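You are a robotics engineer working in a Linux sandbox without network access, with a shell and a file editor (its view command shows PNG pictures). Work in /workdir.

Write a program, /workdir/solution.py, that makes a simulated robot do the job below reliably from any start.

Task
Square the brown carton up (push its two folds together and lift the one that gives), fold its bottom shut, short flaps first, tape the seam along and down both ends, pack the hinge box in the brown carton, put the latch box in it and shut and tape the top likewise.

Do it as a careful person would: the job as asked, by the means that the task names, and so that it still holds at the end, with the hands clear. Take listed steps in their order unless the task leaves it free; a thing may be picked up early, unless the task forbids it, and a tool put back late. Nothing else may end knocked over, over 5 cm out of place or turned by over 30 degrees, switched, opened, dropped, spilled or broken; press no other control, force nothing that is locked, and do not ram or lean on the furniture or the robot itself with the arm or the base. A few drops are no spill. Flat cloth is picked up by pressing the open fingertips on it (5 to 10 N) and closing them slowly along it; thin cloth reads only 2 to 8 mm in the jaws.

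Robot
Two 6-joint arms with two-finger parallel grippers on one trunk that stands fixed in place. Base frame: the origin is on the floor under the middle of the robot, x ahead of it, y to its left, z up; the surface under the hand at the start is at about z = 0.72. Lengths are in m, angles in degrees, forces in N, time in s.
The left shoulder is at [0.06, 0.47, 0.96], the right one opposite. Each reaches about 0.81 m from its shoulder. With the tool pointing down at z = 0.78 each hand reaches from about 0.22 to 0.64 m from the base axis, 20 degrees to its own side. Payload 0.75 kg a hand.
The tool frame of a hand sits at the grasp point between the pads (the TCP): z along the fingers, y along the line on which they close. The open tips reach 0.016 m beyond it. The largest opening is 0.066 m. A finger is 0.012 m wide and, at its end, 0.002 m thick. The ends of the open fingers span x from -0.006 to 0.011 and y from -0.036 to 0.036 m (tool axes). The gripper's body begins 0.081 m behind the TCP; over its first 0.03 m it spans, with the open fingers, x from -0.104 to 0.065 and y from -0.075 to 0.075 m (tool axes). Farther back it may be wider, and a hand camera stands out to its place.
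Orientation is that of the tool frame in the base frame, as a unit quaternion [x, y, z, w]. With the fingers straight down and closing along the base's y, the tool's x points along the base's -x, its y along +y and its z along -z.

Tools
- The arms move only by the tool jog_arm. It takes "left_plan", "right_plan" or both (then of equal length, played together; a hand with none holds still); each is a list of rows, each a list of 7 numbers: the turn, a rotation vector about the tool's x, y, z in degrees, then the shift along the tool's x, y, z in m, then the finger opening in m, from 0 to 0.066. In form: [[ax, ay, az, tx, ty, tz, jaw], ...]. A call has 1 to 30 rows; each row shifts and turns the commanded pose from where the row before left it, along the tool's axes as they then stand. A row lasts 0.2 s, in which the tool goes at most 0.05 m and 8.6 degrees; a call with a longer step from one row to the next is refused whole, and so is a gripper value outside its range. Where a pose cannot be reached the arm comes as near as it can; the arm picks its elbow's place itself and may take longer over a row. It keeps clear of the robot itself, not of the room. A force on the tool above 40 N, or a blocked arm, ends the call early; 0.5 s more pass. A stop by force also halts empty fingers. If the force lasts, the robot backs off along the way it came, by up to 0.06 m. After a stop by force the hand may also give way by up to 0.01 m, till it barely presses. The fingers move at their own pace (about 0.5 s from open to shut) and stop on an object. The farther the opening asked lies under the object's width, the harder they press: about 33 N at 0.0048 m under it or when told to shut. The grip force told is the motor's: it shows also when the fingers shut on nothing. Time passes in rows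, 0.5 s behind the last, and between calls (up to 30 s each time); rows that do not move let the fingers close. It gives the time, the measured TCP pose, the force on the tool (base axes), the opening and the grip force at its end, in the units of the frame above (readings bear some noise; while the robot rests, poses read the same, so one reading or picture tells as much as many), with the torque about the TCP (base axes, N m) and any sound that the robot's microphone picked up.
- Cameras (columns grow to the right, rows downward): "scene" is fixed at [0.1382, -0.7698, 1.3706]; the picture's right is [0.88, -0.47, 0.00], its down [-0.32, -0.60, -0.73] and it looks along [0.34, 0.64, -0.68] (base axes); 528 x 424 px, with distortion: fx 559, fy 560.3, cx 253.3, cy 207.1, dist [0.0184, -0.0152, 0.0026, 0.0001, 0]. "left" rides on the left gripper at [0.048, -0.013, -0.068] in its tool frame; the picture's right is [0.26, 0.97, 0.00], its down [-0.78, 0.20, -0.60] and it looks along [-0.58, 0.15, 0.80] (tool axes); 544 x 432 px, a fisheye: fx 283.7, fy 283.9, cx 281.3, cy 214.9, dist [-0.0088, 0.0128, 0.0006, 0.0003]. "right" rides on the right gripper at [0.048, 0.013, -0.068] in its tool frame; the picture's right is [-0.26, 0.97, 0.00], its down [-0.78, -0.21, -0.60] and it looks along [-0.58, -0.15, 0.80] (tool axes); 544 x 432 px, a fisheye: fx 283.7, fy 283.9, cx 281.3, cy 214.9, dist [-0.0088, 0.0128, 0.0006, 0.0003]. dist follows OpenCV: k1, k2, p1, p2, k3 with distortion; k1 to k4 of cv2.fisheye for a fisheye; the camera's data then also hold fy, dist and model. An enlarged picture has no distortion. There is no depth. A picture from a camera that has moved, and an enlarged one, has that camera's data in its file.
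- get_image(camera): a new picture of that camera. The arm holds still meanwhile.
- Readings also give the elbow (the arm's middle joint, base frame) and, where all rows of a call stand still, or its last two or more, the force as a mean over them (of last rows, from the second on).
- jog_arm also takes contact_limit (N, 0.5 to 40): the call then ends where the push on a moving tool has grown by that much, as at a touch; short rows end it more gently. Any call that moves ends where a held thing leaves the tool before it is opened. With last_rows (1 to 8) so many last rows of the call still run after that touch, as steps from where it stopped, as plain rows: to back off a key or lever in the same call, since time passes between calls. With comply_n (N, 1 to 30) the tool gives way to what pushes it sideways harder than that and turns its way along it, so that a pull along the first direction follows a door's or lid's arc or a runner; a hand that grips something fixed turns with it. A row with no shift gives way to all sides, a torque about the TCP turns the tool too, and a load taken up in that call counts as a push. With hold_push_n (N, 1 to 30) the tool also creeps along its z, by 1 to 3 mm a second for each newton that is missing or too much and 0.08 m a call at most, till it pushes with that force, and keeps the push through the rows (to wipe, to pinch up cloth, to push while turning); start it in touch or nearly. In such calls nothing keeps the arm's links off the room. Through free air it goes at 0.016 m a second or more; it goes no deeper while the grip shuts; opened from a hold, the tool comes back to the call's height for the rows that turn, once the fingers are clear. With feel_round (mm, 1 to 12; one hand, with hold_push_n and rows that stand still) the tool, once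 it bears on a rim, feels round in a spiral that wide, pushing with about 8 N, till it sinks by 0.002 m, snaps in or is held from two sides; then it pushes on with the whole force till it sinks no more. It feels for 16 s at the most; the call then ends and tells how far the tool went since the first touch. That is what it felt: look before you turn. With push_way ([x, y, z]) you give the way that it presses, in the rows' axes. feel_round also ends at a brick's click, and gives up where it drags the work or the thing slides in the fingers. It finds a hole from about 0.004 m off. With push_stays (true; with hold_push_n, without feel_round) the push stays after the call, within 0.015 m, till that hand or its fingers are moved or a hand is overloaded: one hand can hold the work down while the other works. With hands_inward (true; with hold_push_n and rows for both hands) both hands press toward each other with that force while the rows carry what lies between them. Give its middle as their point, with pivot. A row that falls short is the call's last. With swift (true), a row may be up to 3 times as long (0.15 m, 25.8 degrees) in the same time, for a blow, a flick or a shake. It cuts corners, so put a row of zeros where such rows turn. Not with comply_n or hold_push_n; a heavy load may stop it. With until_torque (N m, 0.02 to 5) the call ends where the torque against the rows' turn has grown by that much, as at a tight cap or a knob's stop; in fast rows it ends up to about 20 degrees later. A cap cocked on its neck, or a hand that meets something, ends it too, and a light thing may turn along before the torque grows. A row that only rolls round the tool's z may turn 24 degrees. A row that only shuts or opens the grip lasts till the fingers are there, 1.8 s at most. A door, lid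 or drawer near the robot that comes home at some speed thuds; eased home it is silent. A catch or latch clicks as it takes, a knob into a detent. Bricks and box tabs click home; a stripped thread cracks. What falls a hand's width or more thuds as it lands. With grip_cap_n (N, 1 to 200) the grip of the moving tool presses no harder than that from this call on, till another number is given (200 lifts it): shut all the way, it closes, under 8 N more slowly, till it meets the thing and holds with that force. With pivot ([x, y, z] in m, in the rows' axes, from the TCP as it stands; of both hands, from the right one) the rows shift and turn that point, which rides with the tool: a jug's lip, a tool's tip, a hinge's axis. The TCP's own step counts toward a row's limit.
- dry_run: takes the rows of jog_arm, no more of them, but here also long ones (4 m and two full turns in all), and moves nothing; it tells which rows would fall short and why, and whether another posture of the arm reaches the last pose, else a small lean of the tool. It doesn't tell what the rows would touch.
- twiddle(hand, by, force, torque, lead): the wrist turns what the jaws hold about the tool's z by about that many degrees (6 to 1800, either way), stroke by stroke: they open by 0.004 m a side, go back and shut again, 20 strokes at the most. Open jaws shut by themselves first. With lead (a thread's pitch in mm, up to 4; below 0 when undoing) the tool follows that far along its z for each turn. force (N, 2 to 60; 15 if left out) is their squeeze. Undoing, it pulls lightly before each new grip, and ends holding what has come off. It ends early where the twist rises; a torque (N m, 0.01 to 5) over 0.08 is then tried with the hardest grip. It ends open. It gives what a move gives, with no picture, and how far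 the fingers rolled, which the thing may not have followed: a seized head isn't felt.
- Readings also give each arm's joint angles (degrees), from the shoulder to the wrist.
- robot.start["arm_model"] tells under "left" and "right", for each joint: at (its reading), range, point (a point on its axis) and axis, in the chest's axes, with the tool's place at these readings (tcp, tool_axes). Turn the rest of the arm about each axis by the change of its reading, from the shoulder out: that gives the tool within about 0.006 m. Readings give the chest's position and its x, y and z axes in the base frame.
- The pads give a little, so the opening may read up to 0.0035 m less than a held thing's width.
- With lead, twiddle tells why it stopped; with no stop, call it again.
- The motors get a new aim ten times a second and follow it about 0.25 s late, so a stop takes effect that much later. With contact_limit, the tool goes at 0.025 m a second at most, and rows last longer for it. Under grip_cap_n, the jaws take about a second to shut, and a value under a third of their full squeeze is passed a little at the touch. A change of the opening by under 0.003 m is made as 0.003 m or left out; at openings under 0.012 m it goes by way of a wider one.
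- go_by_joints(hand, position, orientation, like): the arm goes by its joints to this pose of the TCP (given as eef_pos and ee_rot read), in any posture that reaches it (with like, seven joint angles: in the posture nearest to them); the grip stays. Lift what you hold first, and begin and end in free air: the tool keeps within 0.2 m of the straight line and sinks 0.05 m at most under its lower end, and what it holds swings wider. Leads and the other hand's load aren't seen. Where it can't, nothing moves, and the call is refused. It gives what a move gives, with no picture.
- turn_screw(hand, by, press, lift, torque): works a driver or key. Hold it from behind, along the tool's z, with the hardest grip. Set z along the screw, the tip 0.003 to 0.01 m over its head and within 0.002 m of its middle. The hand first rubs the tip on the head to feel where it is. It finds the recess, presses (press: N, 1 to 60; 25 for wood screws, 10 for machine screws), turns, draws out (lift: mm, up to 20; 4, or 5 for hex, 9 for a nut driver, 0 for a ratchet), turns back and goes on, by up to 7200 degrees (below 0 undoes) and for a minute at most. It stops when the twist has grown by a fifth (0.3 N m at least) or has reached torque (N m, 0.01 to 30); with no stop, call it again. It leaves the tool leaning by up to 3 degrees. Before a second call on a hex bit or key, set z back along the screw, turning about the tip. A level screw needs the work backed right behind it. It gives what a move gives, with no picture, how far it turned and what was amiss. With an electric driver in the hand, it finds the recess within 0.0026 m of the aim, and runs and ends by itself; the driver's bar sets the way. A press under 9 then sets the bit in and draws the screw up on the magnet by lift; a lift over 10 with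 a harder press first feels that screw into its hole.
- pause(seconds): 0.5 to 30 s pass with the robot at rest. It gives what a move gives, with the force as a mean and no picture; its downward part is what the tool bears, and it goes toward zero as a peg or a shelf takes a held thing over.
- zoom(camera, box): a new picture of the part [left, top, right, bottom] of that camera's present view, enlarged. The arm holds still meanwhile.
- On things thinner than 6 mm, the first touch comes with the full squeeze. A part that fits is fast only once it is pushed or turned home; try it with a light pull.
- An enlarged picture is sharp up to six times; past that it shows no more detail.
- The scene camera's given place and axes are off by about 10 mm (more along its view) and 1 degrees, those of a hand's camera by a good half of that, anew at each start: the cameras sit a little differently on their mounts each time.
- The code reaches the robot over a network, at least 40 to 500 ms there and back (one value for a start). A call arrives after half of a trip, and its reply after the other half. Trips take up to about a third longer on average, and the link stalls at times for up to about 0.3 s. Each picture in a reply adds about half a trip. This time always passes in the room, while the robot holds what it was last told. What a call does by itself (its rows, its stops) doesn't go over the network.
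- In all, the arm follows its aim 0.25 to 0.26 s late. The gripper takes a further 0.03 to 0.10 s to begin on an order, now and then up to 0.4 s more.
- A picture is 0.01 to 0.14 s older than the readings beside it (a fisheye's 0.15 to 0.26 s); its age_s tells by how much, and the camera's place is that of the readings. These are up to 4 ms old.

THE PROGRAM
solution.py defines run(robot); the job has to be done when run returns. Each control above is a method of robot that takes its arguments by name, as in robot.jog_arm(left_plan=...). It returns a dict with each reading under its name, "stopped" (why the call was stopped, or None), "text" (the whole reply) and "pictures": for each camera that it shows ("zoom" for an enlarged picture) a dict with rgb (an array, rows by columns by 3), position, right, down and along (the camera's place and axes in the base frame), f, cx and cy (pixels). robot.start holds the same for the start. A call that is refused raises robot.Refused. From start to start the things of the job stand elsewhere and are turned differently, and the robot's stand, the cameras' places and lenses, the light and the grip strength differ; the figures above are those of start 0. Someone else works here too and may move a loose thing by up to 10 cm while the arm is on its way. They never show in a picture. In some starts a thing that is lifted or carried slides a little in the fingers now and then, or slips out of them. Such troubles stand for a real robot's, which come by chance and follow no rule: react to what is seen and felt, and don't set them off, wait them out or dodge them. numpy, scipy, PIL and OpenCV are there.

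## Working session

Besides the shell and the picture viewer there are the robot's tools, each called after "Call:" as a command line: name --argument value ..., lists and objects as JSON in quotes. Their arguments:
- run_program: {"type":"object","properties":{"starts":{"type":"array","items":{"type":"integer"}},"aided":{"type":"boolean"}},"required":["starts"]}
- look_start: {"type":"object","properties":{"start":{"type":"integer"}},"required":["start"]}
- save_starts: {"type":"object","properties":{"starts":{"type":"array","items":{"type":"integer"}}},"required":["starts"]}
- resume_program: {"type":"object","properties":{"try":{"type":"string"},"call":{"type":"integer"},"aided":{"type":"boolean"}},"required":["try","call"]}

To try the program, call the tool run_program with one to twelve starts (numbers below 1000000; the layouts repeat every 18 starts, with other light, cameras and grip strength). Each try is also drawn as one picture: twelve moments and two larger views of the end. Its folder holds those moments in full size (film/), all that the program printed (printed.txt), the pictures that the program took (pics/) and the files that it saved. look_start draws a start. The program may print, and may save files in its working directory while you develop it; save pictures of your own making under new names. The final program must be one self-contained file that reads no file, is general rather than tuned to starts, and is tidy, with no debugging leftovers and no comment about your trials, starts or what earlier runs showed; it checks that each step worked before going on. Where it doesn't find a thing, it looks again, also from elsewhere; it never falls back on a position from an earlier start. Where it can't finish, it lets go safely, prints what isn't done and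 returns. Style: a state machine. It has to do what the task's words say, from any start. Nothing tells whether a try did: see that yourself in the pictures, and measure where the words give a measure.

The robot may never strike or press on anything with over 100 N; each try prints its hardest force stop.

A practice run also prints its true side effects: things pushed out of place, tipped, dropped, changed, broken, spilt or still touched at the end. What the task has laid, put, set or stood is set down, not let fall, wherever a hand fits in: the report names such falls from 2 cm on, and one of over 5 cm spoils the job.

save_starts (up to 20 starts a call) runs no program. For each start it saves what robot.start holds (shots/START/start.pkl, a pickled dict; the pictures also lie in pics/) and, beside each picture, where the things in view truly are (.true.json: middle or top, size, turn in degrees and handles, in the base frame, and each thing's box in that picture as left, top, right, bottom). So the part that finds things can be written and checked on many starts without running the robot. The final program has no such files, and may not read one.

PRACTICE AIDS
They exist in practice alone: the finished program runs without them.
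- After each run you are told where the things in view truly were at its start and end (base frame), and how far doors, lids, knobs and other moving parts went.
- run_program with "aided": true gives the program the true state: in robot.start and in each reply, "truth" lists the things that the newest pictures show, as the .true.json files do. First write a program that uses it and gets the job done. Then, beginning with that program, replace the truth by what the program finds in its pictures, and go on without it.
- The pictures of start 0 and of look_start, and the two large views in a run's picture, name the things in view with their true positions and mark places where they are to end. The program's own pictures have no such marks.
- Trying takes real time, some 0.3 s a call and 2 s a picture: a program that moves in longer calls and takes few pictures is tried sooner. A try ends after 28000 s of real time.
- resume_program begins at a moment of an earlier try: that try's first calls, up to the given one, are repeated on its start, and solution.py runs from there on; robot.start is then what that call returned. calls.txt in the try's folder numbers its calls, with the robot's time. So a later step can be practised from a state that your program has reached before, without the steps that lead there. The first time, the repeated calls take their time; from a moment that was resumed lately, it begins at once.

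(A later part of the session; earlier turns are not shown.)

View /workdir/pics/m.png

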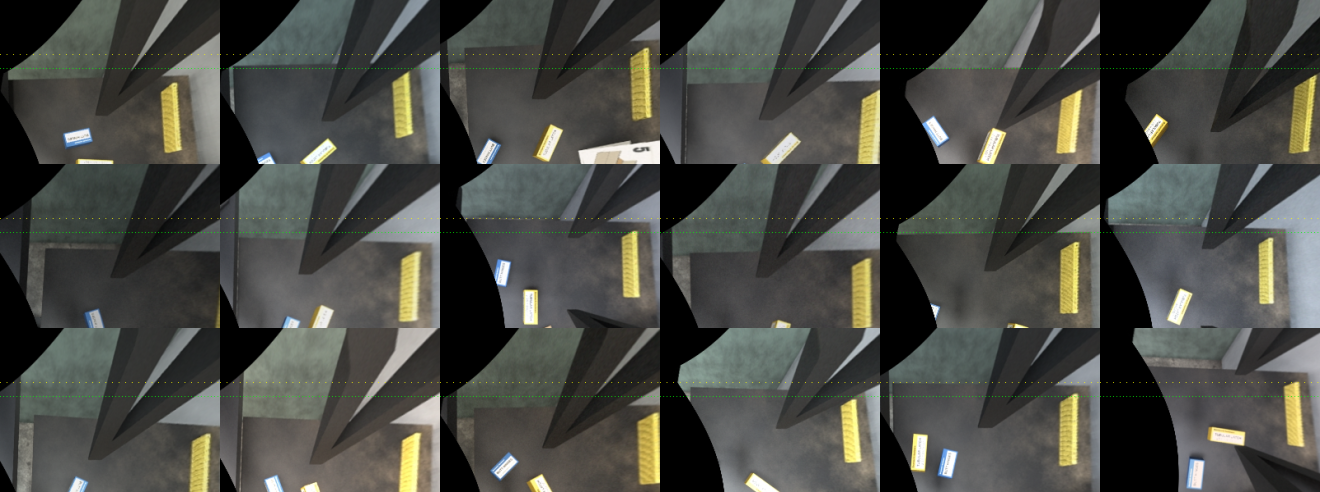

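```bash
cd /workdir/fin; ls -la . ../dev; wc -l m*.py; cat m1_geom.py m2_arms.py
```

```text
.:
total 92
drwxr-xr-x 2 agent agent  4096 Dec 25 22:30 .
drwxr-xr-x 9 agent agent  4096 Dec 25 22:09 ..
-rw-r--r-- 1 agent agent   841 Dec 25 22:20 dev0.py
-rw-r--r-- 1 agent agent  1052 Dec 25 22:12 geo.py
-rw-r--r-- 1 agent agent  1785 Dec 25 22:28 lib.py
-rw-r--r-- 1 agent agent  5463 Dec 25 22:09 m1_geom.py
-rw-r--r-- 1 agent agent  8434 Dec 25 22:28 m2_arms.py
-rw-r--r-- 1 agent agent  3042 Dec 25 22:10 m3_view.py
-rw-r--r-- 1 agent agent  4730 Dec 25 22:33 m4_shape.py
-rw-r--r-- 1 agent agent 11997 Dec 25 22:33 m5_fit.py
-rw-r--r-- 1 agent agent  2921 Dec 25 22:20 m6_views.py
-rwxr-xr-x 1 agent agent   105 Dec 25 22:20 mk.sh
-rw-r--r-- 1 agent agent   956 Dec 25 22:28 t1.py
-rw-r--r-- 1 agent agent  1722 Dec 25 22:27 t2.py
-rw-r--r-- 1 agent agent   785 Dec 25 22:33 t3.py
-rw-r--r-- 1 agent agent  4054 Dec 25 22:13 views.py
-rw-r--r-- 1 agent agent   934 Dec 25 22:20 x1.py

../dev:
total 1032
drwxr-xr-x 2 agent agent   4096 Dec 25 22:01 .
drwxr-xr-x 9 agent agent   4096 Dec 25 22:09 ..
-rw-r--r-- 1 agent agent   1369 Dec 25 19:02 an1.py
-rw-r--r-- 1 agent agent   1002 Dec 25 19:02 an2.py
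-rw-r--r-- 1 agent agent    451 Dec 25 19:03 an3.py
-rw-r--r-- 1 agent agent   5023 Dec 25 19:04 an4.py
-rw-r--r-- 1 agent agent   1956 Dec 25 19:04 an5.py
-rw-r--r-- 1 agent agent   1359 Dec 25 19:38 an6.py
-rw-r--r-- 1 agent agent   9205 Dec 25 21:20 base.py
-rw-r--r-- 1 agent agent   2547 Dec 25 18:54 cam.py
-rw-r--r-- 1 agent agent   1633 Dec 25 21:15 cart.py
-rw-r--r-- 1 agent agent   1352 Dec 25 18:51 e1.py
-rw-r--r-- 1 agent agent   1551 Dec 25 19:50 e10.py
-rw-r--r-- 1 agent agent   1113 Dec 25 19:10 e2.py
-rw-r--r-- 1 agent agent   1043 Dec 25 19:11 e3.py
-rw-r--r-- 1 agent agent   1232 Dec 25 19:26 e4.py
-rw-r--r-- 1 agent agent   1202 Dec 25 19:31 e5.py
-rw-r--r-- 1 agent agent    712 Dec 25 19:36 e6.py
-rw-r--r-- 1 agent agent   1145 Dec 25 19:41 e7.py
-rw-r--r-- 1 agent agent   1150 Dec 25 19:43 e8.py
-rw-r--r-- 1 agent agent    856 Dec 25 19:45 e9.py
-rw-r--r-- 1 agent agent   2265 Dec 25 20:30 geo.py
-rw-r--r-- 1 agent agent   3868 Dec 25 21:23 gunlib.py
-rw-r--r-- 1 agent agent   3072 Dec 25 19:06 kin.py
-rwxr-xr-x 1 agent agent    387 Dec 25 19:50 last.sh
-rw-r--r-- 1 agent agent   1568 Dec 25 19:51 lay.py
-rw-r--r-- 1 agent agent    412 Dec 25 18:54 lib.py
-rw-r--r-- 1 agent agent      0 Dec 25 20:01 log.txt
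-rwxr-xr-x 1 agent agent    179 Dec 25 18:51 mk.sh
-rw-r--r-- 1 agent agent   7792 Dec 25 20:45 p1.py
-rw-r--r-- 1 agent agent   4344 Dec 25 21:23 p2.py
-rw-r--r-- 1 agent agent   6185 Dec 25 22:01 p3.py
-rw-r--r-- 1 agent agent 882817 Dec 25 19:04 poses.pkl
-rw-r--r-- 1 agent agent   1727 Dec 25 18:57 tour.py
-rw-r--r-- 1 agent agent    507 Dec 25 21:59 x1.py
-rw-r--r-- 1 agent agent    851 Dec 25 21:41 x2.py
-rw-r--r-- 1 agent agent    805 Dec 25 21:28 x3.py
-rw-r--r-- 1 agent agent    348 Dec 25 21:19 x4.py
  177 m1_geom.py
  174 m2_arms.py
   62 m3_view.py
  113 m4_shape.py
  229 m5_fit.py
   43 m6_views.py
  798 total
"""Sets up a flat carton, shuts and tapes its bottom, packs two boxes in it, and shuts and tapes its top.

Lengths are in metres, angles in degrees and forces in newtons. A pose is a 4 x 4 matrix in the base frame.
"""
import math
from dataclasses import dataclass

import cv2
import numpy as np
from scipy.ndimage import map_coordinates
from scipy.spatial.transform import Rotation


class StepFailed(Exception):
    """A step did not do what it should; it may be tried again."""


# ---------------------------------------------------------------- geometry

TABLE = 0.72
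UP = np.array([0.0, 0.0, 1.0])


def unit(v):
    v = np.asarray(v, float)
    return v / np.maximum(np.linalg.norm(v, axis=-1, keepdims=True), 1e-12)


def sin(angle):
    return math.sin(math.radians(angle))


def cos(angle):
    return math.cos(math.radians(angle))


def wrap(angle, period=360.0):
    return (angle + period / 2) % period - period / 2


def rx(angle):
    c, s = cos(angle), sin(angle)
    return np.array([[1, 0, 0], [0, c, -s], [0, s, c]])


def ry(angle):
    c, s = cos(angle), sin(angle)
    return np.array([[c, 0, s], [0, 1, 0], [-s, 0, c]])


def rz(angle):
    c, s = cos(angle), sin(angle)
    return np.array([[c, -s, 0], [s, c, 0], [0, 0, 1]])


def turned(vector):
    return Rotation.from_rotvec(vector, degrees=True).as_matrix()


def turn_of(axes):
    return Rotation.from_matrix(axes).as_rotvec(degrees=True)


def pose(point=(0, 0, 0), axes=np.eye(3)):
    result = np.eye(4)
    result[:3, :3], result[:3, 3] = axes, point
    return result


def on_table(place):
    """The frame of a place (x, y, heading) on the table."""
    return pose([place[0], place[1], TABLE], rz(place[2]))


def inverse(frame):
    return pose(-frame[:3, :3].T @ frame[:3, 3], frame[:3, :3].T)


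def apply(frame, points):
    return np.asarray(points, float) @ frame[:3, :3].T + frame[:3, 3]


def shifted(frame, by):
    return pose(frame[:3, 3] + by, frame[:3, :3])


def raised(frame, by):
    return shifted(frame, UP * by)


def backed(frame, by):
    """A hand's pose drawn back along its fingers."""
    return frame @ pose([0, 0, -by])


def blend(a, b, share):
    return pose(a[:3, 3] + (b[:3, 3] - a[:3, 3]) * share,
                a[:3, :3] @ turned(turn_of(a[:3, :3].T @ b[:3, :3]) * share))


def apart(a, b):
    """The distance and the angle between two poses."""
    cosine = (np.trace(a[:3, :3].T @ b[:3, :3]) - 1) / 2
    return np.array([np.linalg.norm(b[:3, 3] - a[:3, 3]), math.degrees(math.acos(min(1, max(-1, cosine))))])


def near(place, other, distance, angle):
    return math.dist(place[:2], other[:2]) < distance and abs(wrap(place[2] - other[2])) < angle


def pointing(z, y):
    """Hand axes with the fingers along z, closing as nearly along y as can be."""
    z = unit(z)
    x = unit(np.cross(y, z))
    return np.column_stack([x, np.cross(z, x), z])


# ---------------------------------------------------------------- kinematics

SIDE = {'left': 1, 'right': -1}
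LIMITS = np.array([[-175, 175], [-104, 70], [2, 178], [-175, 175], [-105, 126], [-175, 175]], float)
UPPER_ARM, FOREARM, HAND, CRANK = 0.30594, 0.3, 0.1997, 11.31
FLANGE = ry(90)
DOWN = pointing([0, 0, -1], [0, 1, 0])
TIP = (0.0025, 0, 0.016)
OPEN, SHUT = 0.066, 0.0


def at(point, axes, spot=TIP):
    """The pose with these axes that brings a spot of the hand, by default the fingertips, to the point."""
    return pose(np.asarray(point, float) - axes @ spot, axes)


def shoulder(hand):
    return np.array([0.06, 0.47 * SIDE[hand], 0.96])


def chain(hand, q):
    """The frames after each of the six joints, and that of the tool."""
    s = SIDE[hand]
    frames = [pose(shoulder(hand), rz(-s * q[0]))]
    for point, axes in (([0, 0, 0], ry(q[1])), ([0.06, 0, 0.3], ry(q[2] - 90)), ([0.2, 0, 0], rx(-s * q[3])),
                        ([0.1, 0, 0], ry(q[4])), ([0.1047, 0, 0], rx(-s * q[5])), ([HAND - 0.1047, 0, 0], FLANGE)):
        frames.append(frames[-1] @ pose(point, axes))
    return frames


def forward(hand, q):
    return chain(hand, q)[-1]


def stretch(hand, target):
    """From the shoulder to the wrist."""
    return target[:3, 3] - HAND * target[:3, 2] - shoulder(hand)


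def joints(hand, target, like=None):
    """Joint angles for a tool pose, elbow up, with the wrist bent forward or as near as can be to other angles."""
    s, wrist = SIDE[hand], stretch(hand, target)
    d = np.linalg.norm(wrist)
    if d > UPPER_ARM + FOREARM - 1e-4:
        raise StepFailed(f'a pose lies out of reach of the {hand} hand')
    heading = math.degrees(math.atan2(wrist[1], wrist[0]))
    at_shoulder = math.degrees(math.acos((UPPER_ARM ** 2 + d * d - FOREARM ** 2) / (2 * UPPER_ARM * d)))
    at_elbow = math.degrees(math.acos((UPPER_ARM ** 2 + FOREARM ** 2 - d * d) / (2 * UPPER_ARM * FOREARM)))
    lift = math.degrees(math.atan2(math.hypot(*wrist[:2]), wrist[2])) - at_shoulder - CRANK
    elbow = 180 - at_elbow + CRANK
    m = (rz(heading) @ ry(lift + elbow - 90)).T @ target[:3, :3] @ FLANGE.T
    twist, bend, roll = np.degrees([math.atan2(m[1, 0], -m[2, 0]), math.acos(min(1, max(-1, m[0, 0]))),
                                    math.atan2(m[0, 1], m[0, 2])])
    q = np.array([-s * heading, lift, elbow, -s * twist, bend, -s * roll])
    if like is None:
        return q
    postures = [like + wrap(v - like) for v in (q, q * [1, 1, 1, 1, -1, 1] + [0, 0, 0, 180, 0, 180])]
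    return min(postures, key=lambda v: np.abs(v - like).sum())


# ---------------------------------------------------------------- the arms

FRICTION = np.array([0.155, 0.45, 0.29, 0.125, 0.25, 0.19])  # degrees by which each joint trails its command
FRICTION_UNDER_LOAD = np.array([0, 0.075, 0.027, 0.125, 0, 0])  # more of that for each N m of weight
SAG = np.array([0, 0.08, -0.03, 0.2, 0.16, 0])  # degrees for each N m of the arm's own weight
SOFTNESS = np.array([0.23, 0.42, 0.18, 0.7, 0.3, 3.0])  # degrees for each N m from outside
NO_FORCE = np.zeros(3)


class Arm:
    """What is known of one arm. Its joint angles and poses are true ones: readings with the known errors undone."""

    def __init__(self, hand, reply):
        self.hand = hand
        self.offset, self.stand = np.zeros(6), pose()
        self.update(reply)
        self.mount = inverse(self.pose) @ told_pose(reply['pictures'][hand])
        self.jaw = min(self.gap, OPEN)
        self.contact = TIP
        self.weight = (NO_FORCE, TIP)
        self.take_stock()

    def update(self, reply):
        read = pose(reply[f'{self.hand}_eef_pos'], Rotation.from_quat(reply[f'{self.hand}_ee_rot']).as_matrix())
        self.reading = joints(self.hand, read, np.delete(reply[f'{self.hand}_joint angles'], 2))
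        self.gap = max(float(reply[f'{self.hand}_finger_gap']), 0.0)

    def take_stock(self):
        """Starts afresh from where the arm stands, as the robot does after a stop."""
        self.goal, self.command = self.q, forward(self.hand, self.reading)
        self.drag, self.push = np.zeros(6), NO_FORCE

    def set_errors(self, offset, stand, mount):
        self.goal = self.goal + offset - self.offset
        self.offset, self.stand, self.mount = offset, stand, mount

    @property
    def q(self):
        return self.reading + self.offset

    @property
    def pose(self):
        return self.stand @ forward(self.hand, self.q)

    @property
    def aim(self):
        return self.stand @ forward(self.hand, self.goal)

    def joints(self, target):
        return target if target.ndim == 1 else joints(self.hand, inverse(self.stand) @ target)

    def command_for(self, q, push):
        """The command that brings the soft, rubbing joints to q, with the hand pushing as asked."""
        frames, s = chain(self.hand, q), SIDE[self.hand]
        points = np.array([frame[:3, 3] for frame in frames[:6]])
        axes = np.array([frame[:3, k] * sign for frame, k, sign in zip(frames, (2, 1, 1, 0, 1, 0), (-s, 1, 1, -s, 1, -s))])

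        def torque(force, point):
            return (np.cross(point - points, force) * axes).sum(1)

        own = (torque(-10 * UP, apply(frames[-1], [0, 0, -0.1])) * [0, 1, 1, 1, 1, 0]
               + torque(-UP, points[4]) * [0, 8, 5, 0, 0, 0] + torque(-UP, points[2]) * [0, 7, 0, 0, 0, 0])
        outer = sum(torque(force, apply(frames[-1], spot)) for force, spot in ((push, self.contact), self.weight))
        lead = self.drag * (FRICTION + np.abs(own) * FRICTION_UNDER_LOAD) - own * SAG + outer * SOFTNESS
        return forward(self.hand, q - self.offset + lead)

    def row(self, q, push):
        """The row of a plan that leads on to q."""
        self.drag = np.clip(self.drag + (q - self.goal) / 0.25, -1, 1)
        target = self.command_for(q, push)
        target = blend(self.command, target, 1 / max(1, *(apart(self.command, target) / [0.049, 8.5])))
        change = inverse(self.command) @ target
        self.goal, self.command, self.push = q, target, push
        return [*map(float, turn_of(change[:3, :3])), *map(float, change[:3, 3]), float(self.jaw)]

    def between(self, start, end, share, like):
        """Joint angles on the way to a pose (in a straight line) or to other joint angles (by the joints)."""
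        if end.ndim == 1:
            return start + (end - start) * share
        return joints(self.hand, blend(forward(self.hand, start), inverse(self.stand) @ end, share), like)


class Arms:
    """Moves the two arms along paths, and takes pictures with their cameras."""

    def __init__(self, robot):
        self.robot = robot
        self.arm = {hand: Arm(hand, robot.start) for hand in SIDE}
        self.heard = ''

    def __getitem__(self, hand):
        return self.arm[hand]

    def call(self, control, **arguments):
        try:
            reply = getattr(self.robot, control)(**arguments)
        except self.robot.Refused as refusal:
            raise StepFailed(f'the robot refused: {refusal}') from refusal
        if 'left_eef_pos' in reply:
            for arm in self.arm.values():
                arm.update(reply)
        self.heard += ' '.join(line for line in reply['text'].split('\n') if line.startswith('heard'))
        return reply

    def plan(self, paths, step, turn):
        """Joint angles, row by row, that take the hands through their paths in step with each other."""
        rows = {hand: [self[hand].goal] for hand in paths}
        for i in range(max(map(len, paths.values()))):
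            legs = {hand: (rows[hand][-1], path[min(i, len(path) - 1)]) for hand, path in paths.items()}
            count = 1
            for hand, leg in legs.items():
                way = [forward(hand, self[hand].between(*leg, share, leg[0])) for share in np.linspace(0, 1, 7)]
                count = max(count, *(math.ceil(max(6 * apart(a, b) / [step, turn]) - 1e-6) for a, b in zip(way, way[1:])))
            for hand, leg in legs.items():
                for j in range(1, count + 1):
                    rows[hand].append(self[hand].between(*leg, j / count, rows[hand][-1]))
        for hand, angles in rows.items():
            readings = np.array(angles) - self[hand].offset
            if (readings < LIMITS[:, 0]).any() or (readings > LIMITS[:, 1]).any():
                raise StepFailed(f'a path leads beyond a joint limit of the {hand} arm')
        return {hand: angles[1:] for hand, angles in rows.items()}

    def move(self, paths=None, jaw=None, push=None, step=0.03, turn=7.0, hold=0, free=False):
        """Moves the hands through their paths: lists of poses or of joint angles.

        The push of a hand grows evenly to the given force. free says that the path ends in free air, so that the
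        place where the arm comes to rest tells what the command has to make up for.
        """
        paths, jaw, push = dict(paths or {}), jaw or {}, push or {}
        for hand in (*jaw, *push):
            paths.setdefault(hand, [self[hand].goal])
        rows = self.plan(paths, step, turn)
        moving = len(next(iter(rows.values())))
        pushes = {hand: (self[hand].push, np.asarray(push.get(hand, self[hand].push), float)) for hand in rows}
        for hand, opening in jaw.items():
            self[hand].jaw = opening
        for first in range(0, moving + hold, 30):
            plans = {}
            for hand, angles in rows.items():
                before, after = pushes[hand]
                indices = [min(i, moving - 1) for i in range(first, min(first + 30, moving + hold))]
                plans[f'{hand}_plan'] = [self[hand].row(angles[i], before + (after - before) * (i + 1) / moving)
                                         for i in indices]
            reply = self.call('jog_arm', **plans)
            if reply['stopped']:
                for hand in rows:
                    self[hand].take_stock()
                raise StepFailed(f'the arm was stopped: {reply["stopped"]}')
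        if free:
            for arm in map(self.arm.get, rows):
                arm.command = blend(arm.command, arm.command_for(arm.q, arm.push), 0.6)

    def swing(self, paths, **how):
        """Moves the hands through free air by their joints."""
        self.move({hand: [self[hand].joints(end) for end in path] for hand, path in paths.items()},
                  **{'step': 0.04, 'turn': 8.0, 'free': True, **how})

    def settle(self, *hands):
        """Makes up for what the hands, in free air, lack of their aim."""
        goals = {hand: [self[hand].goal] for hand in hands}
        for arm in map(self.arm.get, hands):
            arm.goal = arm.q + 0.15 * (arm.goal - arm.q)
            arm.command = arm.command_for(arm.goal, arm.push)
        self.move(goals, hold=1)

    def pause(self, seconds):
        self.call('pause', seconds=seconds)

    def picture(self, hand):
        picture = self.call('get_image', camera=hand)['pictures'][hand]
        arm = self[hand]
        return View(hand, picture, arm.reading, arm.pose, arm.mount, arm.gap)
```

```bash
cd /workdir/fin; cat m3_view.py m4_shape.py
```

```text
# ---------------------------------------------------------------- pictures

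def told_pose(picture):
    u, _, v = np.linalg.svd(np.column_stack([picture['right'], picture['down'], picture['along']]))
    return pose(picture['position'], u @ v)


def pierced(origin, rays, solids):
    """How far along each ray it enters the nearest solid (infinity if none). A solid is six planes: n.p <= d."""
    rate = np.einsum('rk,spk->rsp', rays, solids[..., :3]) + 1e-12
    crossing = (solids[..., 3] - solids[..., :3] @ origin) / rate
    enter = np.where(rate < 0, crossing, 0).max(-1)
    leave = np.where(rate > 0, crossing, np.inf).min(-1)
    return np.where(enter < leave, enter, np.inf).min(-1)


def fingers(gap, margin=0.004):
    """The two fingers as solids in the tool frame."""
    return np.array([[[0, 0, 1, 0.016 + margin], [0, 0, -1, 0.09], [1, 0, 0.2, 0.014 + margin],
                      [-1, 0, 0.24, 0.01 + margin], [0, -s, 0, -gap / 2 + margin], [0, s, 0.5, gap / 2 + 0.011 + margin]]
                     for s in (1, -1)])


class View:
    """A picture of a hand's fisheye camera, with the joint readings at which it was taken."""

    def __init__(self, hand, picture, reading, tool, mount, gap):
        self.hand, self.reading, self.tool, self.mount, self.gap = hand, reading, tool, mount, gap
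        self.rgb = np.asarray(picture['rgb'])
        self.focal = np.array([picture['f'], picture['fy']])
        self.centre = np.array([picture['cx'], picture['cy']])
        self.bend = np.array(picture['dist'], float)
        self.layers = {}

    @property
    def pose(self):
        return self.tool @ self.mount

    def widening(self, angle):
        k, square = self.bend, angle * angle
        return 1 + square * (k[0] + square * (k[1] + square * (k[2] + square * k[3])))

    def pixels(self, points, camera=None):
        local = apply(inverse(self.pose if camera is None else camera), points)
        across = np.maximum(np.hypot(local[..., 0], local[..., 1]), 1e-9)
        angle = np.arctan2(across, local[..., 2])
        return local[..., :2] * (angle * self.widening(angle) / across)[..., None] * self.focal + self.centre

    def on_level(self, pixel, z):
        """Where the ray of a pixel meets a level plane."""
        plane = (np.asarray(pixel, float) - self.centre) / self.focal
        angle = np.linalg.norm(plane) / self.widening(np.linalg.norm(plane))
        ray = self.pose[:3, :3] @ [*unit(plane) * math.sin(angle), math.cos(angle)]
        return self.pose[:3, 3] + ray * (z - self.pose[2, 3]) / min(ray[2], -1e-3)

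    def shows(self, points):
        """Which points lie in the picture and are not behind the fingers."""
        pixels = self.pixels(points)
        inside = ((pixels > 4) & (pixels < np.array(self.rgb.shape[1::-1]) - 5)).all(-1)
        inside &= np.linalg.norm(pixels - self.centre, axis=-1) < 1.02 * self.focal[0]
        rays = apply(inverse(self.tool), points) - self.mount[:3, 3]
        return inside & (pierced(self.mount[:3, 3], rays, fingers(self.gap)) > 1)
# ---------------------------------------------------------------- shapes of the things
# A shape is a list of blocks, each a pose and three half sizes.

CARD = 0.0035
LONG, SHORT = 0.11, 0.075  # half the inner length and width of the carton
LONG_HINGE, SHORT_HINGE = 0.0455, 0.042  # from the middle of a wall to the hinges of its flaps
FLAP = 0.076
FLAT, SQUARE = 2.0, 90.0  # the angle between two walls
UPRIGHT, FOLDED = (0, 0, 0, 0), (90, 90, 90, 90)


def carton(frame, shear, upper=UPRIGHT, lower=UPRIGHT):
    """x runs along the seam, z through the tube. The flaps, at +x, -x, +y and -y, turn inward from 0."""
    across = np.array([-cos(shear), sin(shear), 0])
    length = np.array([1.0, 0, 0])
    walls = ((length * LONG, across, SHORT, SHORT_HINGE), (-length * LONG, -across, SHORT, SHORT_HINGE),
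             (across * SHORT, -length, LONG, LONG_HINGE), (-across * SHORT, length, LONG, LONG_HINGE))
    blocks = []
    for (middle, along, half, hinge), *angles in zip(walls, upper, lower):
        inward = np.cross(UP, along)
        wall = frame @ pose(middle - inward * CARD / 2, np.column_stack([along, inward, UP]))
        blocks.append((wall, (half, CARD / 2, hinge)))
        for end, angle in zip((1, -1), angles):
            flap = wall @ pose([0, 0, end * hinge], rx(-end * angle)) @ pose([0, 0, end * FLAP / 2])
            blocks.append((flap, (half - 0.003, CARD / 2, FLAP / 2)))
    return blocks


def lying(values):
    """The carton on a long wall: x, y, heading, shear."""
    return carton(on_table(values) @ pose([0, 0, CARD + SHORT * sin(values[3])], rx(90)), values[3])


def flat(values):
    return lying([*values[:3], FLAT])


def gun_parts(frame):
    """The red parts of the tape gun, the hub of its roll and its handle. x runs from the handle to the roller."""
    hub = [(frame @ pose([0.0355, 0.009, 0.0255], rz(angle)), (0.036, 0.0072, 1e-4)) for angle in np.arange(8) * 22.5]
    return hub + [(frame @ pose([-0.0885, -0.017, 0.001]), (0.063, 0.0105, 0.014))]


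def gun_frame(place):
    return raised(on_table(place), 0.029)


@dataclass(frozen=True)
class Thing:
    """Something that lies on the table, and looks the same again when turned by its period."""
    name: str
    colour: str
    size: tuple
    period: int = 180

    def shape(self, place):
        if self == GUN:
            return gun_parts(gun_frame(place))
        return [(raised(on_table(place), self.size[2] / 2), np.array(self.size) / 2)]


HINGE_BOX = Thing('hinge box', 'blue', (0.09, 0.048, 0.028))
LATCH_BOX = Thing('latch box', 'yellow', (0.115, 0.045, 0.034))
GUN = Thing('tape gun', 'red', (0.307, 0.125, 0.058), 360)


def solids_of(blocks):
    result = np.empty((len(blocks), 6, 4))
    for planes, (frame, half) in zip(result, blocks):
        planes[:, :3] = np.vstack([frame[:3, :3].T, -frame[:3, :3].T])
        planes[:, 3] = planes[:, :3] @ frame[:3, 3] + np.tile(half, 2)
    return result


@dataclass
class Outline:
    """Points on the edges of a shape that stand against the background, each fixed to one of its blocks."""
    block: np.ndarray
    local: np.ndarray
    outward: np.ndarray

    def __getitem__(self, chosen):
        return Outline(self.block[chosen], self.local[chosen], self.outward[chosen])

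    def points(self, blocks):
        frames = np.array([frame for frame, _ in blocks])[self.block]
        return np.einsum('nij,nj->ni', frames[:, :3, :3], self.local) + frames[:, :3, 3]


def outline(blocks, eye, spacing=0.007):
    owner, local, outward = [], [], []
    for index, (frame, half) in enumerate(blocks):
        seen_from = apply(inverse(frame), eye)
        for k in range(3):
            count, i, j = int(2 * half[k] / spacing), (k + 1) % 3, (k + 2) % 3
            for a, b in ((1, 1), (1, -1), (-1, 1), (-1, -1)):
                if count and (a * seen_from[i] > half[i]) != (b * seen_from[j] > half[j]):
                    points = np.zeros((count, 3))
                    points[:, i], points[:, j] = a * half[i], b * half[j]
                    points[:, k] = ((np.arange(count) + 0.5) / count * 2 - 1) * half[k]
                    normal = np.zeros(3)
                    normal[i], normal[j] = points[0, j] - seen_from[j], seen_from[i] - points[0, i]
                    normal = frame[:3, :3] @ unit(normal) * np.sign(normal @ points[0])
                    owner += [index] * count
                    local.append(points)
                    outward += [normal] * count
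    edges = Outline(np.array(owner), np.vstack(local), np.array(outward))
    solids = solids_of(blocks)
    for margin in (0.007, 0.0003):
        edges = edges[np.isinf(pierced(eye, edges.points(blocks) + edges.outward * margin - eye, solids))]
    return edges
```

```bash
cd /workdir/fin; cat m5_fit.py m6_views.py
```

```text
# ---------------------------------------------------------------- fitting shapes to pictures

def ramp(value, low, high):
    return np.clip((value - low) / (high - low), 0, 1)


def layer(view, colour):
    """How much each pixel has of a colour, from 0 to 1. Grey things, the table above all, set the white balance."""
    if not view.layers:
        rgb = cv2.GaussianBlur(view.rgb.astype(np.float32), (0, 0), 0.7)
        grey = rgb[(rgb.min(2) > 35) & (rgb.max(2) < 220) & (rgb.min(2) > 0.72 * rgb.max(2))]
        r, g, b = np.moveaxis(rgb * (np.median(grey[:, 1:2] / grey, 0) if len(grey) else 1), 2, 0)

        def over(one, other):
            return (one - other) / (one + other + 30)

        def filled(tint):
            return cv2.morphologyEx(tint, cv2.MORPH_CLOSE, cv2.getStructuringElement(cv2.MORPH_ELLIPSE, (7, 7)))

        card, blue, white = ramp(over(r, b), 0.06, 0.16), ramp(over(b, r), 0.1, 0.22), ramp(rgb.max(2), 175, 215)
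        by_blue = cv2.dilate(blue, np.ones((31, 31)))
        view.layers = {'bright': (rgb[..., 0] + rgb[..., 1]) / 300,
                       'card': card,
                       'yellow': filled(np.maximum(card, white * (1 - by_blue))),
                       'blue': filled(np.maximum(blue, white * by_blue)),
                       'red': filled(ramp(over(r, g), 0.08, 0.2) * ramp(over(g, b), 0.13, 0.07)),
                       'orange': ramp(over(r, b), 0.36, 0.44) * ramp(over(r, g), 0.1, 0.15)}
    return view.layers[colour]


def lookup(image, pixels, order=1):
    return map_coordinates(image, [pixels[..., 1], pixels[..., 0]], order=order, prefilter=False)


@dataclass
class Match:
    """Where the points of an outline were found in a picture, and how many were looked for."""
    edges: Outline
    pixels: np.ndarray
    normals: np.ndarray
    sought: int

    def misses(self, view, blocks):
        return ((view.pixels(self.edges.points(blocks)) - self.pixels) * self.normals).sum(1)


def match(view, blocks, colour, radius):
    """Looks across the outline, so many pixels to each side, for the place where the colour ends."""
    edges = outline(blocks, view.pose[:3, 3])
    edges = edges[view.shows(edges.points(blocks))]
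    points = edges.points(blocks)
    pixels = view.pixels(points)
    normals = unit(view.pixels(points + edges.outward * 1e-3) - pixels)
    steps = np.arange(-radius - 2, radius + 2.1, 0.5)
    profile = lookup(layer(view, colour), pixels[:, None] + normals[:, None] * steps[:, None])
    drop, steps = profile[:, :-6] - profile[:, 6:], steps[3:-3]
    best = 1 + np.argmax((drop * (1 - 0.3 * np.abs(steps) / radius))[:, 1:-1], 1)
    before, peak, after = (drop[np.arange(len(best)), best + i] for i in (-1, 0, 1))
    along = steps[best] + 0.25 * np.clip((before - after) / np.minimum(before - 2 * peak + after, -1e-6), -1, 1)
    found = peak > 0.3
    return Match(edges[found], (pixels + normals * along[:, None])[found], normals[found], len(found))


def solve(misses, values, expected, spread, tolerance):
    """One robust least-squares step; the values are drawn toward the expected ones as their spread allows."""
    now, step = misses(values), np.zeros(len(values))
    slope = np.column_stack([(misses(values + 1e-3 * nudge) - now) / 1e-3 for nudge in np.diag(spread)])
    for scale in tolerance * np.array([4, 2, 1, 1, 1]):
        weighted = slope.T / (1 + ((now + slope @ step) / scale) ** 2)
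        step = -np.linalg.solve(weighted @ slope + np.eye(len(values)), weighted @ now + (values - expected) / spread)
    return values + step * spread


def agreement(view, blocks, colour, radius=2):
    """How many points of the outline lie on an edge in the picture, and how many are in view."""
    found = match(view, blocks, colour, radius)
    return np.array([(np.abs(found.misses(view, blocks)) < radius).sum(), found.sought])


def refine(shape, values, spread, views, colour, radii):
    values = expected = np.array(values, float)
    for radius in radii:
        matches = [match(view, shape(values), colour, radius) for view in views]

        def misses(trial):
            blocks = shape(trial)
            return np.concatenate([found.misses(view, blocks) for view, found in zip(views, matches)])

        values = solve(misses, values, expected, np.array(spread), max(0.7, radius / 4))
    return values


def contrast(view, blocks, colour, margin, shifts=np.zeros((1, 3))):
    """For each shift of a shape: by how much more the colour shows just inside its outline than just outside."""
    edges = outline(blocks, view.pose[:3, 3])
    edges = edges[::max(1, len(edges.block) // 60)]
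    points = edges.points(blocks) + shifts[:, None]
    inner, outer = (lookup(layer(view, colour), view.pixels(points + edges.outward * side), 0) for side in (-margin, margin))
    return (inner - outer).mean(1)


def search(shape, values, views, colour, reach, turn, margin):
    """The best place on a grid within that reach and turn of the given one, and its score."""
    radius = max(np.linalg.norm(frame[:2, 3] - values[:2]) + max(half) for frame, half in shape(values))
    steps = np.linspace(-reach, reach, 2 * math.ceil(reach / margin / 1.3) + 1)
    shifts = np.array([(x, y, 0) for x in steps for y in steps])
    best = (-1, values)
    for by in np.linspace(-turn, turn, 2 * math.ceil(math.radians(turn) * radius / margin / 1.3) + 1):
        trial = np.array(values, float)
        trial[2] += by
        scores = np.mean([contrast(view, shape(trial), colour, margin, shifts) for view in views], 0)
        trial[:2] += shifts[scores.argmax(), :2]
        if scores.max() > best[0]:
            best = (scores.max(), trial)
    return best


def patches(view, colour, z, count=3):
    """Where the largest patches of a colour would lie at that height, if that is on the table."""
    _, _, sizes, middles = cv2.connectedComponentsWithStats((layer(view, colour) > 0.5).astype(np.uint8))
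    points = [view.on_level(middles[1 + i], z) for i in np.argsort(-sizes[1:, 4]) if sizes[1 + i, 4] > 40]
    return [point[:2] for point in points if 0.1 < point[0] < 0.72 and abs(point[1]) < 0.85][:count]


def locate(thing, views, about=None):
    """The place of a thing, sought about a point or else all over the table; None if the views don't show it well."""
    if thing == GUN:
        seeds = [point for view in views for point in patches(view, 'red', TABLE + 0.05, 2)]
        seeds = [seed for i, seed in enumerate(seeds) if all(math.dist(seed, other) > 0.05 for other in seeds[:i])]
    else:
        seeds = [(x, y) for x in np.arange(0.22, 0.7, 0.14) for y in np.arange(-0.3, 0.5, 0.14)]
    found = [search(thing.shape, (*seed, 0), views, thing.colour, 0.1 if thing == GUN else 0.07, thing.period / 2, 0.009)
             for seed in seeds if about is None or math.dist(seed, about[:2]) < 0.24]
    for _, place in sorted(found, key=lambda one: -one[0])[:3]:
        _, place = search(thing.shape, place, views, thing.colour, 0.01, 10, 0.004)
        place = refine(thing.shape, place, [0.02, 0.02, 10], views, thing.colour, (8, 5, 3))
        on_edge, in_view = sum(agreement(view, thing.shape(place), thing.colour, 3) for view in views)
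        LAST.append((on_edge, in_view))
        if on_edge > max(22, 0.6 * in_view):
            return place
    return None

LAST = []
# ---------------------------------------------------------------- finding the arms' offsets

def flat_faces(values):
    """The faces of the flat carton that look up; its cut edges are too dark to count."""
    return [(frame @ pose([0, np.sign(frame[2, 1]) * half[1], 0]), (half[0], 1e-5, half[2])) for frame, half in flat(values)]


def slot_darkness(views, place):
    """The slots between the flaps lie off the middle, and so tell the flat carton's two ends apart."""
    along = np.array([(LONG - SHORT, side * y, 0.0115) for side in (1, -1) for y in np.arange(0.055, 0.115, 0.01)])
    points = apply(on_table(place), along[:, None] + np.arange(-0.008, 0.0081, 0.002)[:, None] * [1, 0, 0])
    dips = [np.ptp(lookup(layer(view, 'bright'), view.pixels(points[view.shows(points[:, 4])])), axis=1) for view in views]
    return np.concatenate(dips).sum()


def rough_flat(view):
    """A score and a place for the flat carton from a single view."""
    for seed in patches(view, 'card', TABLE + 0.01, 1):
        _, place = search(flat_faces, (*seed, 90), [view], 'card', 0.14, 90, 0.02)
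        return search(flat_faces, place, [view], 'card', 0.02, 6, 0.008)
    return 0, None


class Calibration:
    """Each arm's joint offsets and the small errors of its stand and its camera, found from views of the flat carton."""

    # For each hand: six offsets, the camera's shift and turn, the stand's shift and tilt. Last: how far light bleeds.
    SPREAD = [2, 2, 2, 3, 3, 3, 0.004, 0.004, 0.004, 0.5, 0.5, 0.5, 0.002, 0.002, 0.003, 0.4, 0.4] * 2 + [0.5]

    def __init__(self, mounts):
        self.mounts = dict(mounts)
        self.values = np.zeros(len(self.SPREAD))
        self.rounds = []

    def errors(self, hand, values):
        """The joint offsets, the stand's true pose and the camera's true mount."""
        own = values[:34].reshape(2, 17)[list(SIDE).index(hand)]
        stand = pose(shoulder(hand) + own[12:15], turned([*own[15:], 0])) @ pose(-shoulder(hand))
        return own[:6], stand, self.mounts[hand] @ pose(own[6:9], turned(own[9:12]))

    def correct(self, views, values):
        errors = {hand: self.errors(hand, values) for hand in SIDE}
        for view in views:
            offset, stand, view.mount = errors[view.hand]
            view.tool = stand @ forward(view.hand, view.reading + offset)

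    def improve(self, rounds, values, tolerance):
        def misses(trial):
            result = []
            for (views, matches), place in zip(rounds, trial[35:].reshape(-1, 3)):
                self.correct(views, trial)
                blocks = flat_faces(place)
                result += [found.misses(view, blocks) + trial[34] for view, found in zip(views, matches)]
            return np.concatenate(result)

        expected = np.concatenate([np.zeros(35), values[35:]])
        values = solve(misses, values, expected, np.array(self.SPREAD + [0.1, 0.1, 30] * len(rounds)), tolerance)
        self.correct(rounds[-1][0], values)
        return values

    def add(self, views):
        """Takes in views of the flat carton lying in one place, and returns that place."""
        rough = [rough_flat(view) for view in views]
        places = [place for score, place in rough if score > 0.35]
        if len(places) < len(views) / 2:
            raise StepFailed('the flat carton is not in view')
        place = min(places, key=lambda one: sum(math.dist(one[:2], other[:2]) + abs(wrap(one[2] - other[2], 180)) / 300
                                                for other in places))
        guesses = [[*own[:2], place[2] + wrap(own[2] - place[2], 180)] if score > 0.35 else place for score, own in rough]
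        matches = [match(view, flat_faces(guess), 'bright', 10) for view, guess in zip(views, guesses)]
        values = np.concatenate([self.values, place])
        for tolerance in (10, 4):
            values = self.improve([*self.rounds, (views, matches)], values, tolerance)
        for radius in (14, 8, 4, 3, 2):
            if radius == 3 and slot_darkness(views, values[-3:] + [0, 0, 180]) > slot_darkness(views, values[-3:]):
                values[-1] += 180
            matches = [match(view, flat_faces(values[-3:]), 'bright', radius) for view in views]
            values = self.improve([*self.rounds, (views, matches)], values, max(0.6, radius / 4))
        counts = np.array([agreement(view, flat_faces(values[-3:]), 'bright') for view in views])
        if (counts[:, 0] < 0.5 * counts[:, 1]).any():
            raise StepFailed('the views of the flat carton do not agree')
        self.values = values
        self.rounds.append((views, matches))
        return np.array([*values[-3:-1], wrap(values[-1])])


# ---------------------------------------------------------------- where the hands go to look

REST = np.array([13.0, -8, 111, 0, 77, 13])
# Joint angles that differ widely and all show the middle of the table, so that each joint's offset shows by itself.
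WIDE_TOUR = {'left': [(25, 45, 50, 40, 105, -30), (30, -25, 150, 95, 45, -25), (15, 35, 85, 75, 90, 90),
                      (75, 10, 95, -15, 30, 145), (75, 15, 120, -100, 35, -5)],
             'right': [(80, 40, 70, -40, 110, -15), (80, 35, 55, -20, 105, 95), (15, 20, 80, 20, 70, 150),
                       (15, -30, 145, 65, 40, 50), (0, 25, 85, 35, 100, -15)]}
CLOSE_TOUR = {'left': [(45, 40, 60, 0, 85, -40), (0, 15, 110, 65, 95, -65), (40, 40, 45, -5, 100, -140),
                       (70, 10, 125, -85, 30, -10), (80, 40, 65, -30, 60, 70), (45, -20, 140, 100, 20, 85),
                       (-5, 25, 100, 70, 85, 50)],
              'right': [(10, -15, 145, 70, 65, -90), (-5, -40, 135, 40, 60, -95), (35, 40, 50, -5, 105, -125),
                        (70, 0, 140, -105, 40, -90), (75, 10, 115, -35, 50, 55), (60, 45, 45, 10, 90, 120),
                        (20, 40, 80, 65, 95, 70)]}
HAND_CORNERS = np.array([(x, y, z) for xs, ys, z in (((-0.006, 0.011), (-0.036, 0.036), 0.016),
                                                     ((-0.03, 0.02), (-0.075, 0.075), -0.081),
                                                     ((-0.104, 0.065), (-0.03, 0.03), -0.075),
                                                     ((-0.104, 0.035), (-0.03, 0.03), -0.13),
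                                                     ((-0.04, 0.04), (-0.04, 0.04), -0.22)) for x in xs for y in ys])
STAND_FRONT, STAND_TOP = 0.168, 0.83  # the plate that carries the arms
FAR_SIDE = 0.57  # beyond this, other things stand on the table


def easy_joints(hand, target, longest=0.57):
    """Joint angles for a pose that is well within the arm's range and clear of its stand, or None."""
    if np.linalg.norm(stretch(hand, target)) > longest:
        return None
    q, corners = joints(hand, target), apply(target, HAND_CORNERS)
    in_range = ((q > LIMITS[:, 0] + 12) & (q < LIMITS[:, 1] - 12)).all() and q[4] > 18
    clear = ((corners[:, 0] > STAND_FRONT + 0.012) | (corners[:, 2] > STAND_TOP + 0.025)).all()
    return q if in_range and clear else None


def viewpoint(hand, mount, target, way, distance):
    """Joint angles at which the camera sees the target along that way, in the part of the picture above the fingers."""
    eye = np.asarray(target) - unit(way) * distance
    tools = [pose(eye, pointing(way, [0.6, 0.8, 0.01]) @ rz(roll) @ rx(-19)) @ inverse(mount) for roll in range(0, 360, 10)]
    choices = [q for q in (easy_joints(hand, tool) for tool in tools) if q is not None]
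    if not choices:
        raise StepFailed(f'the {hand} camera cannot be brought to a viewpoint')
    return min(choices, key=lambda q: np.linalg.norm(q - REST))
```

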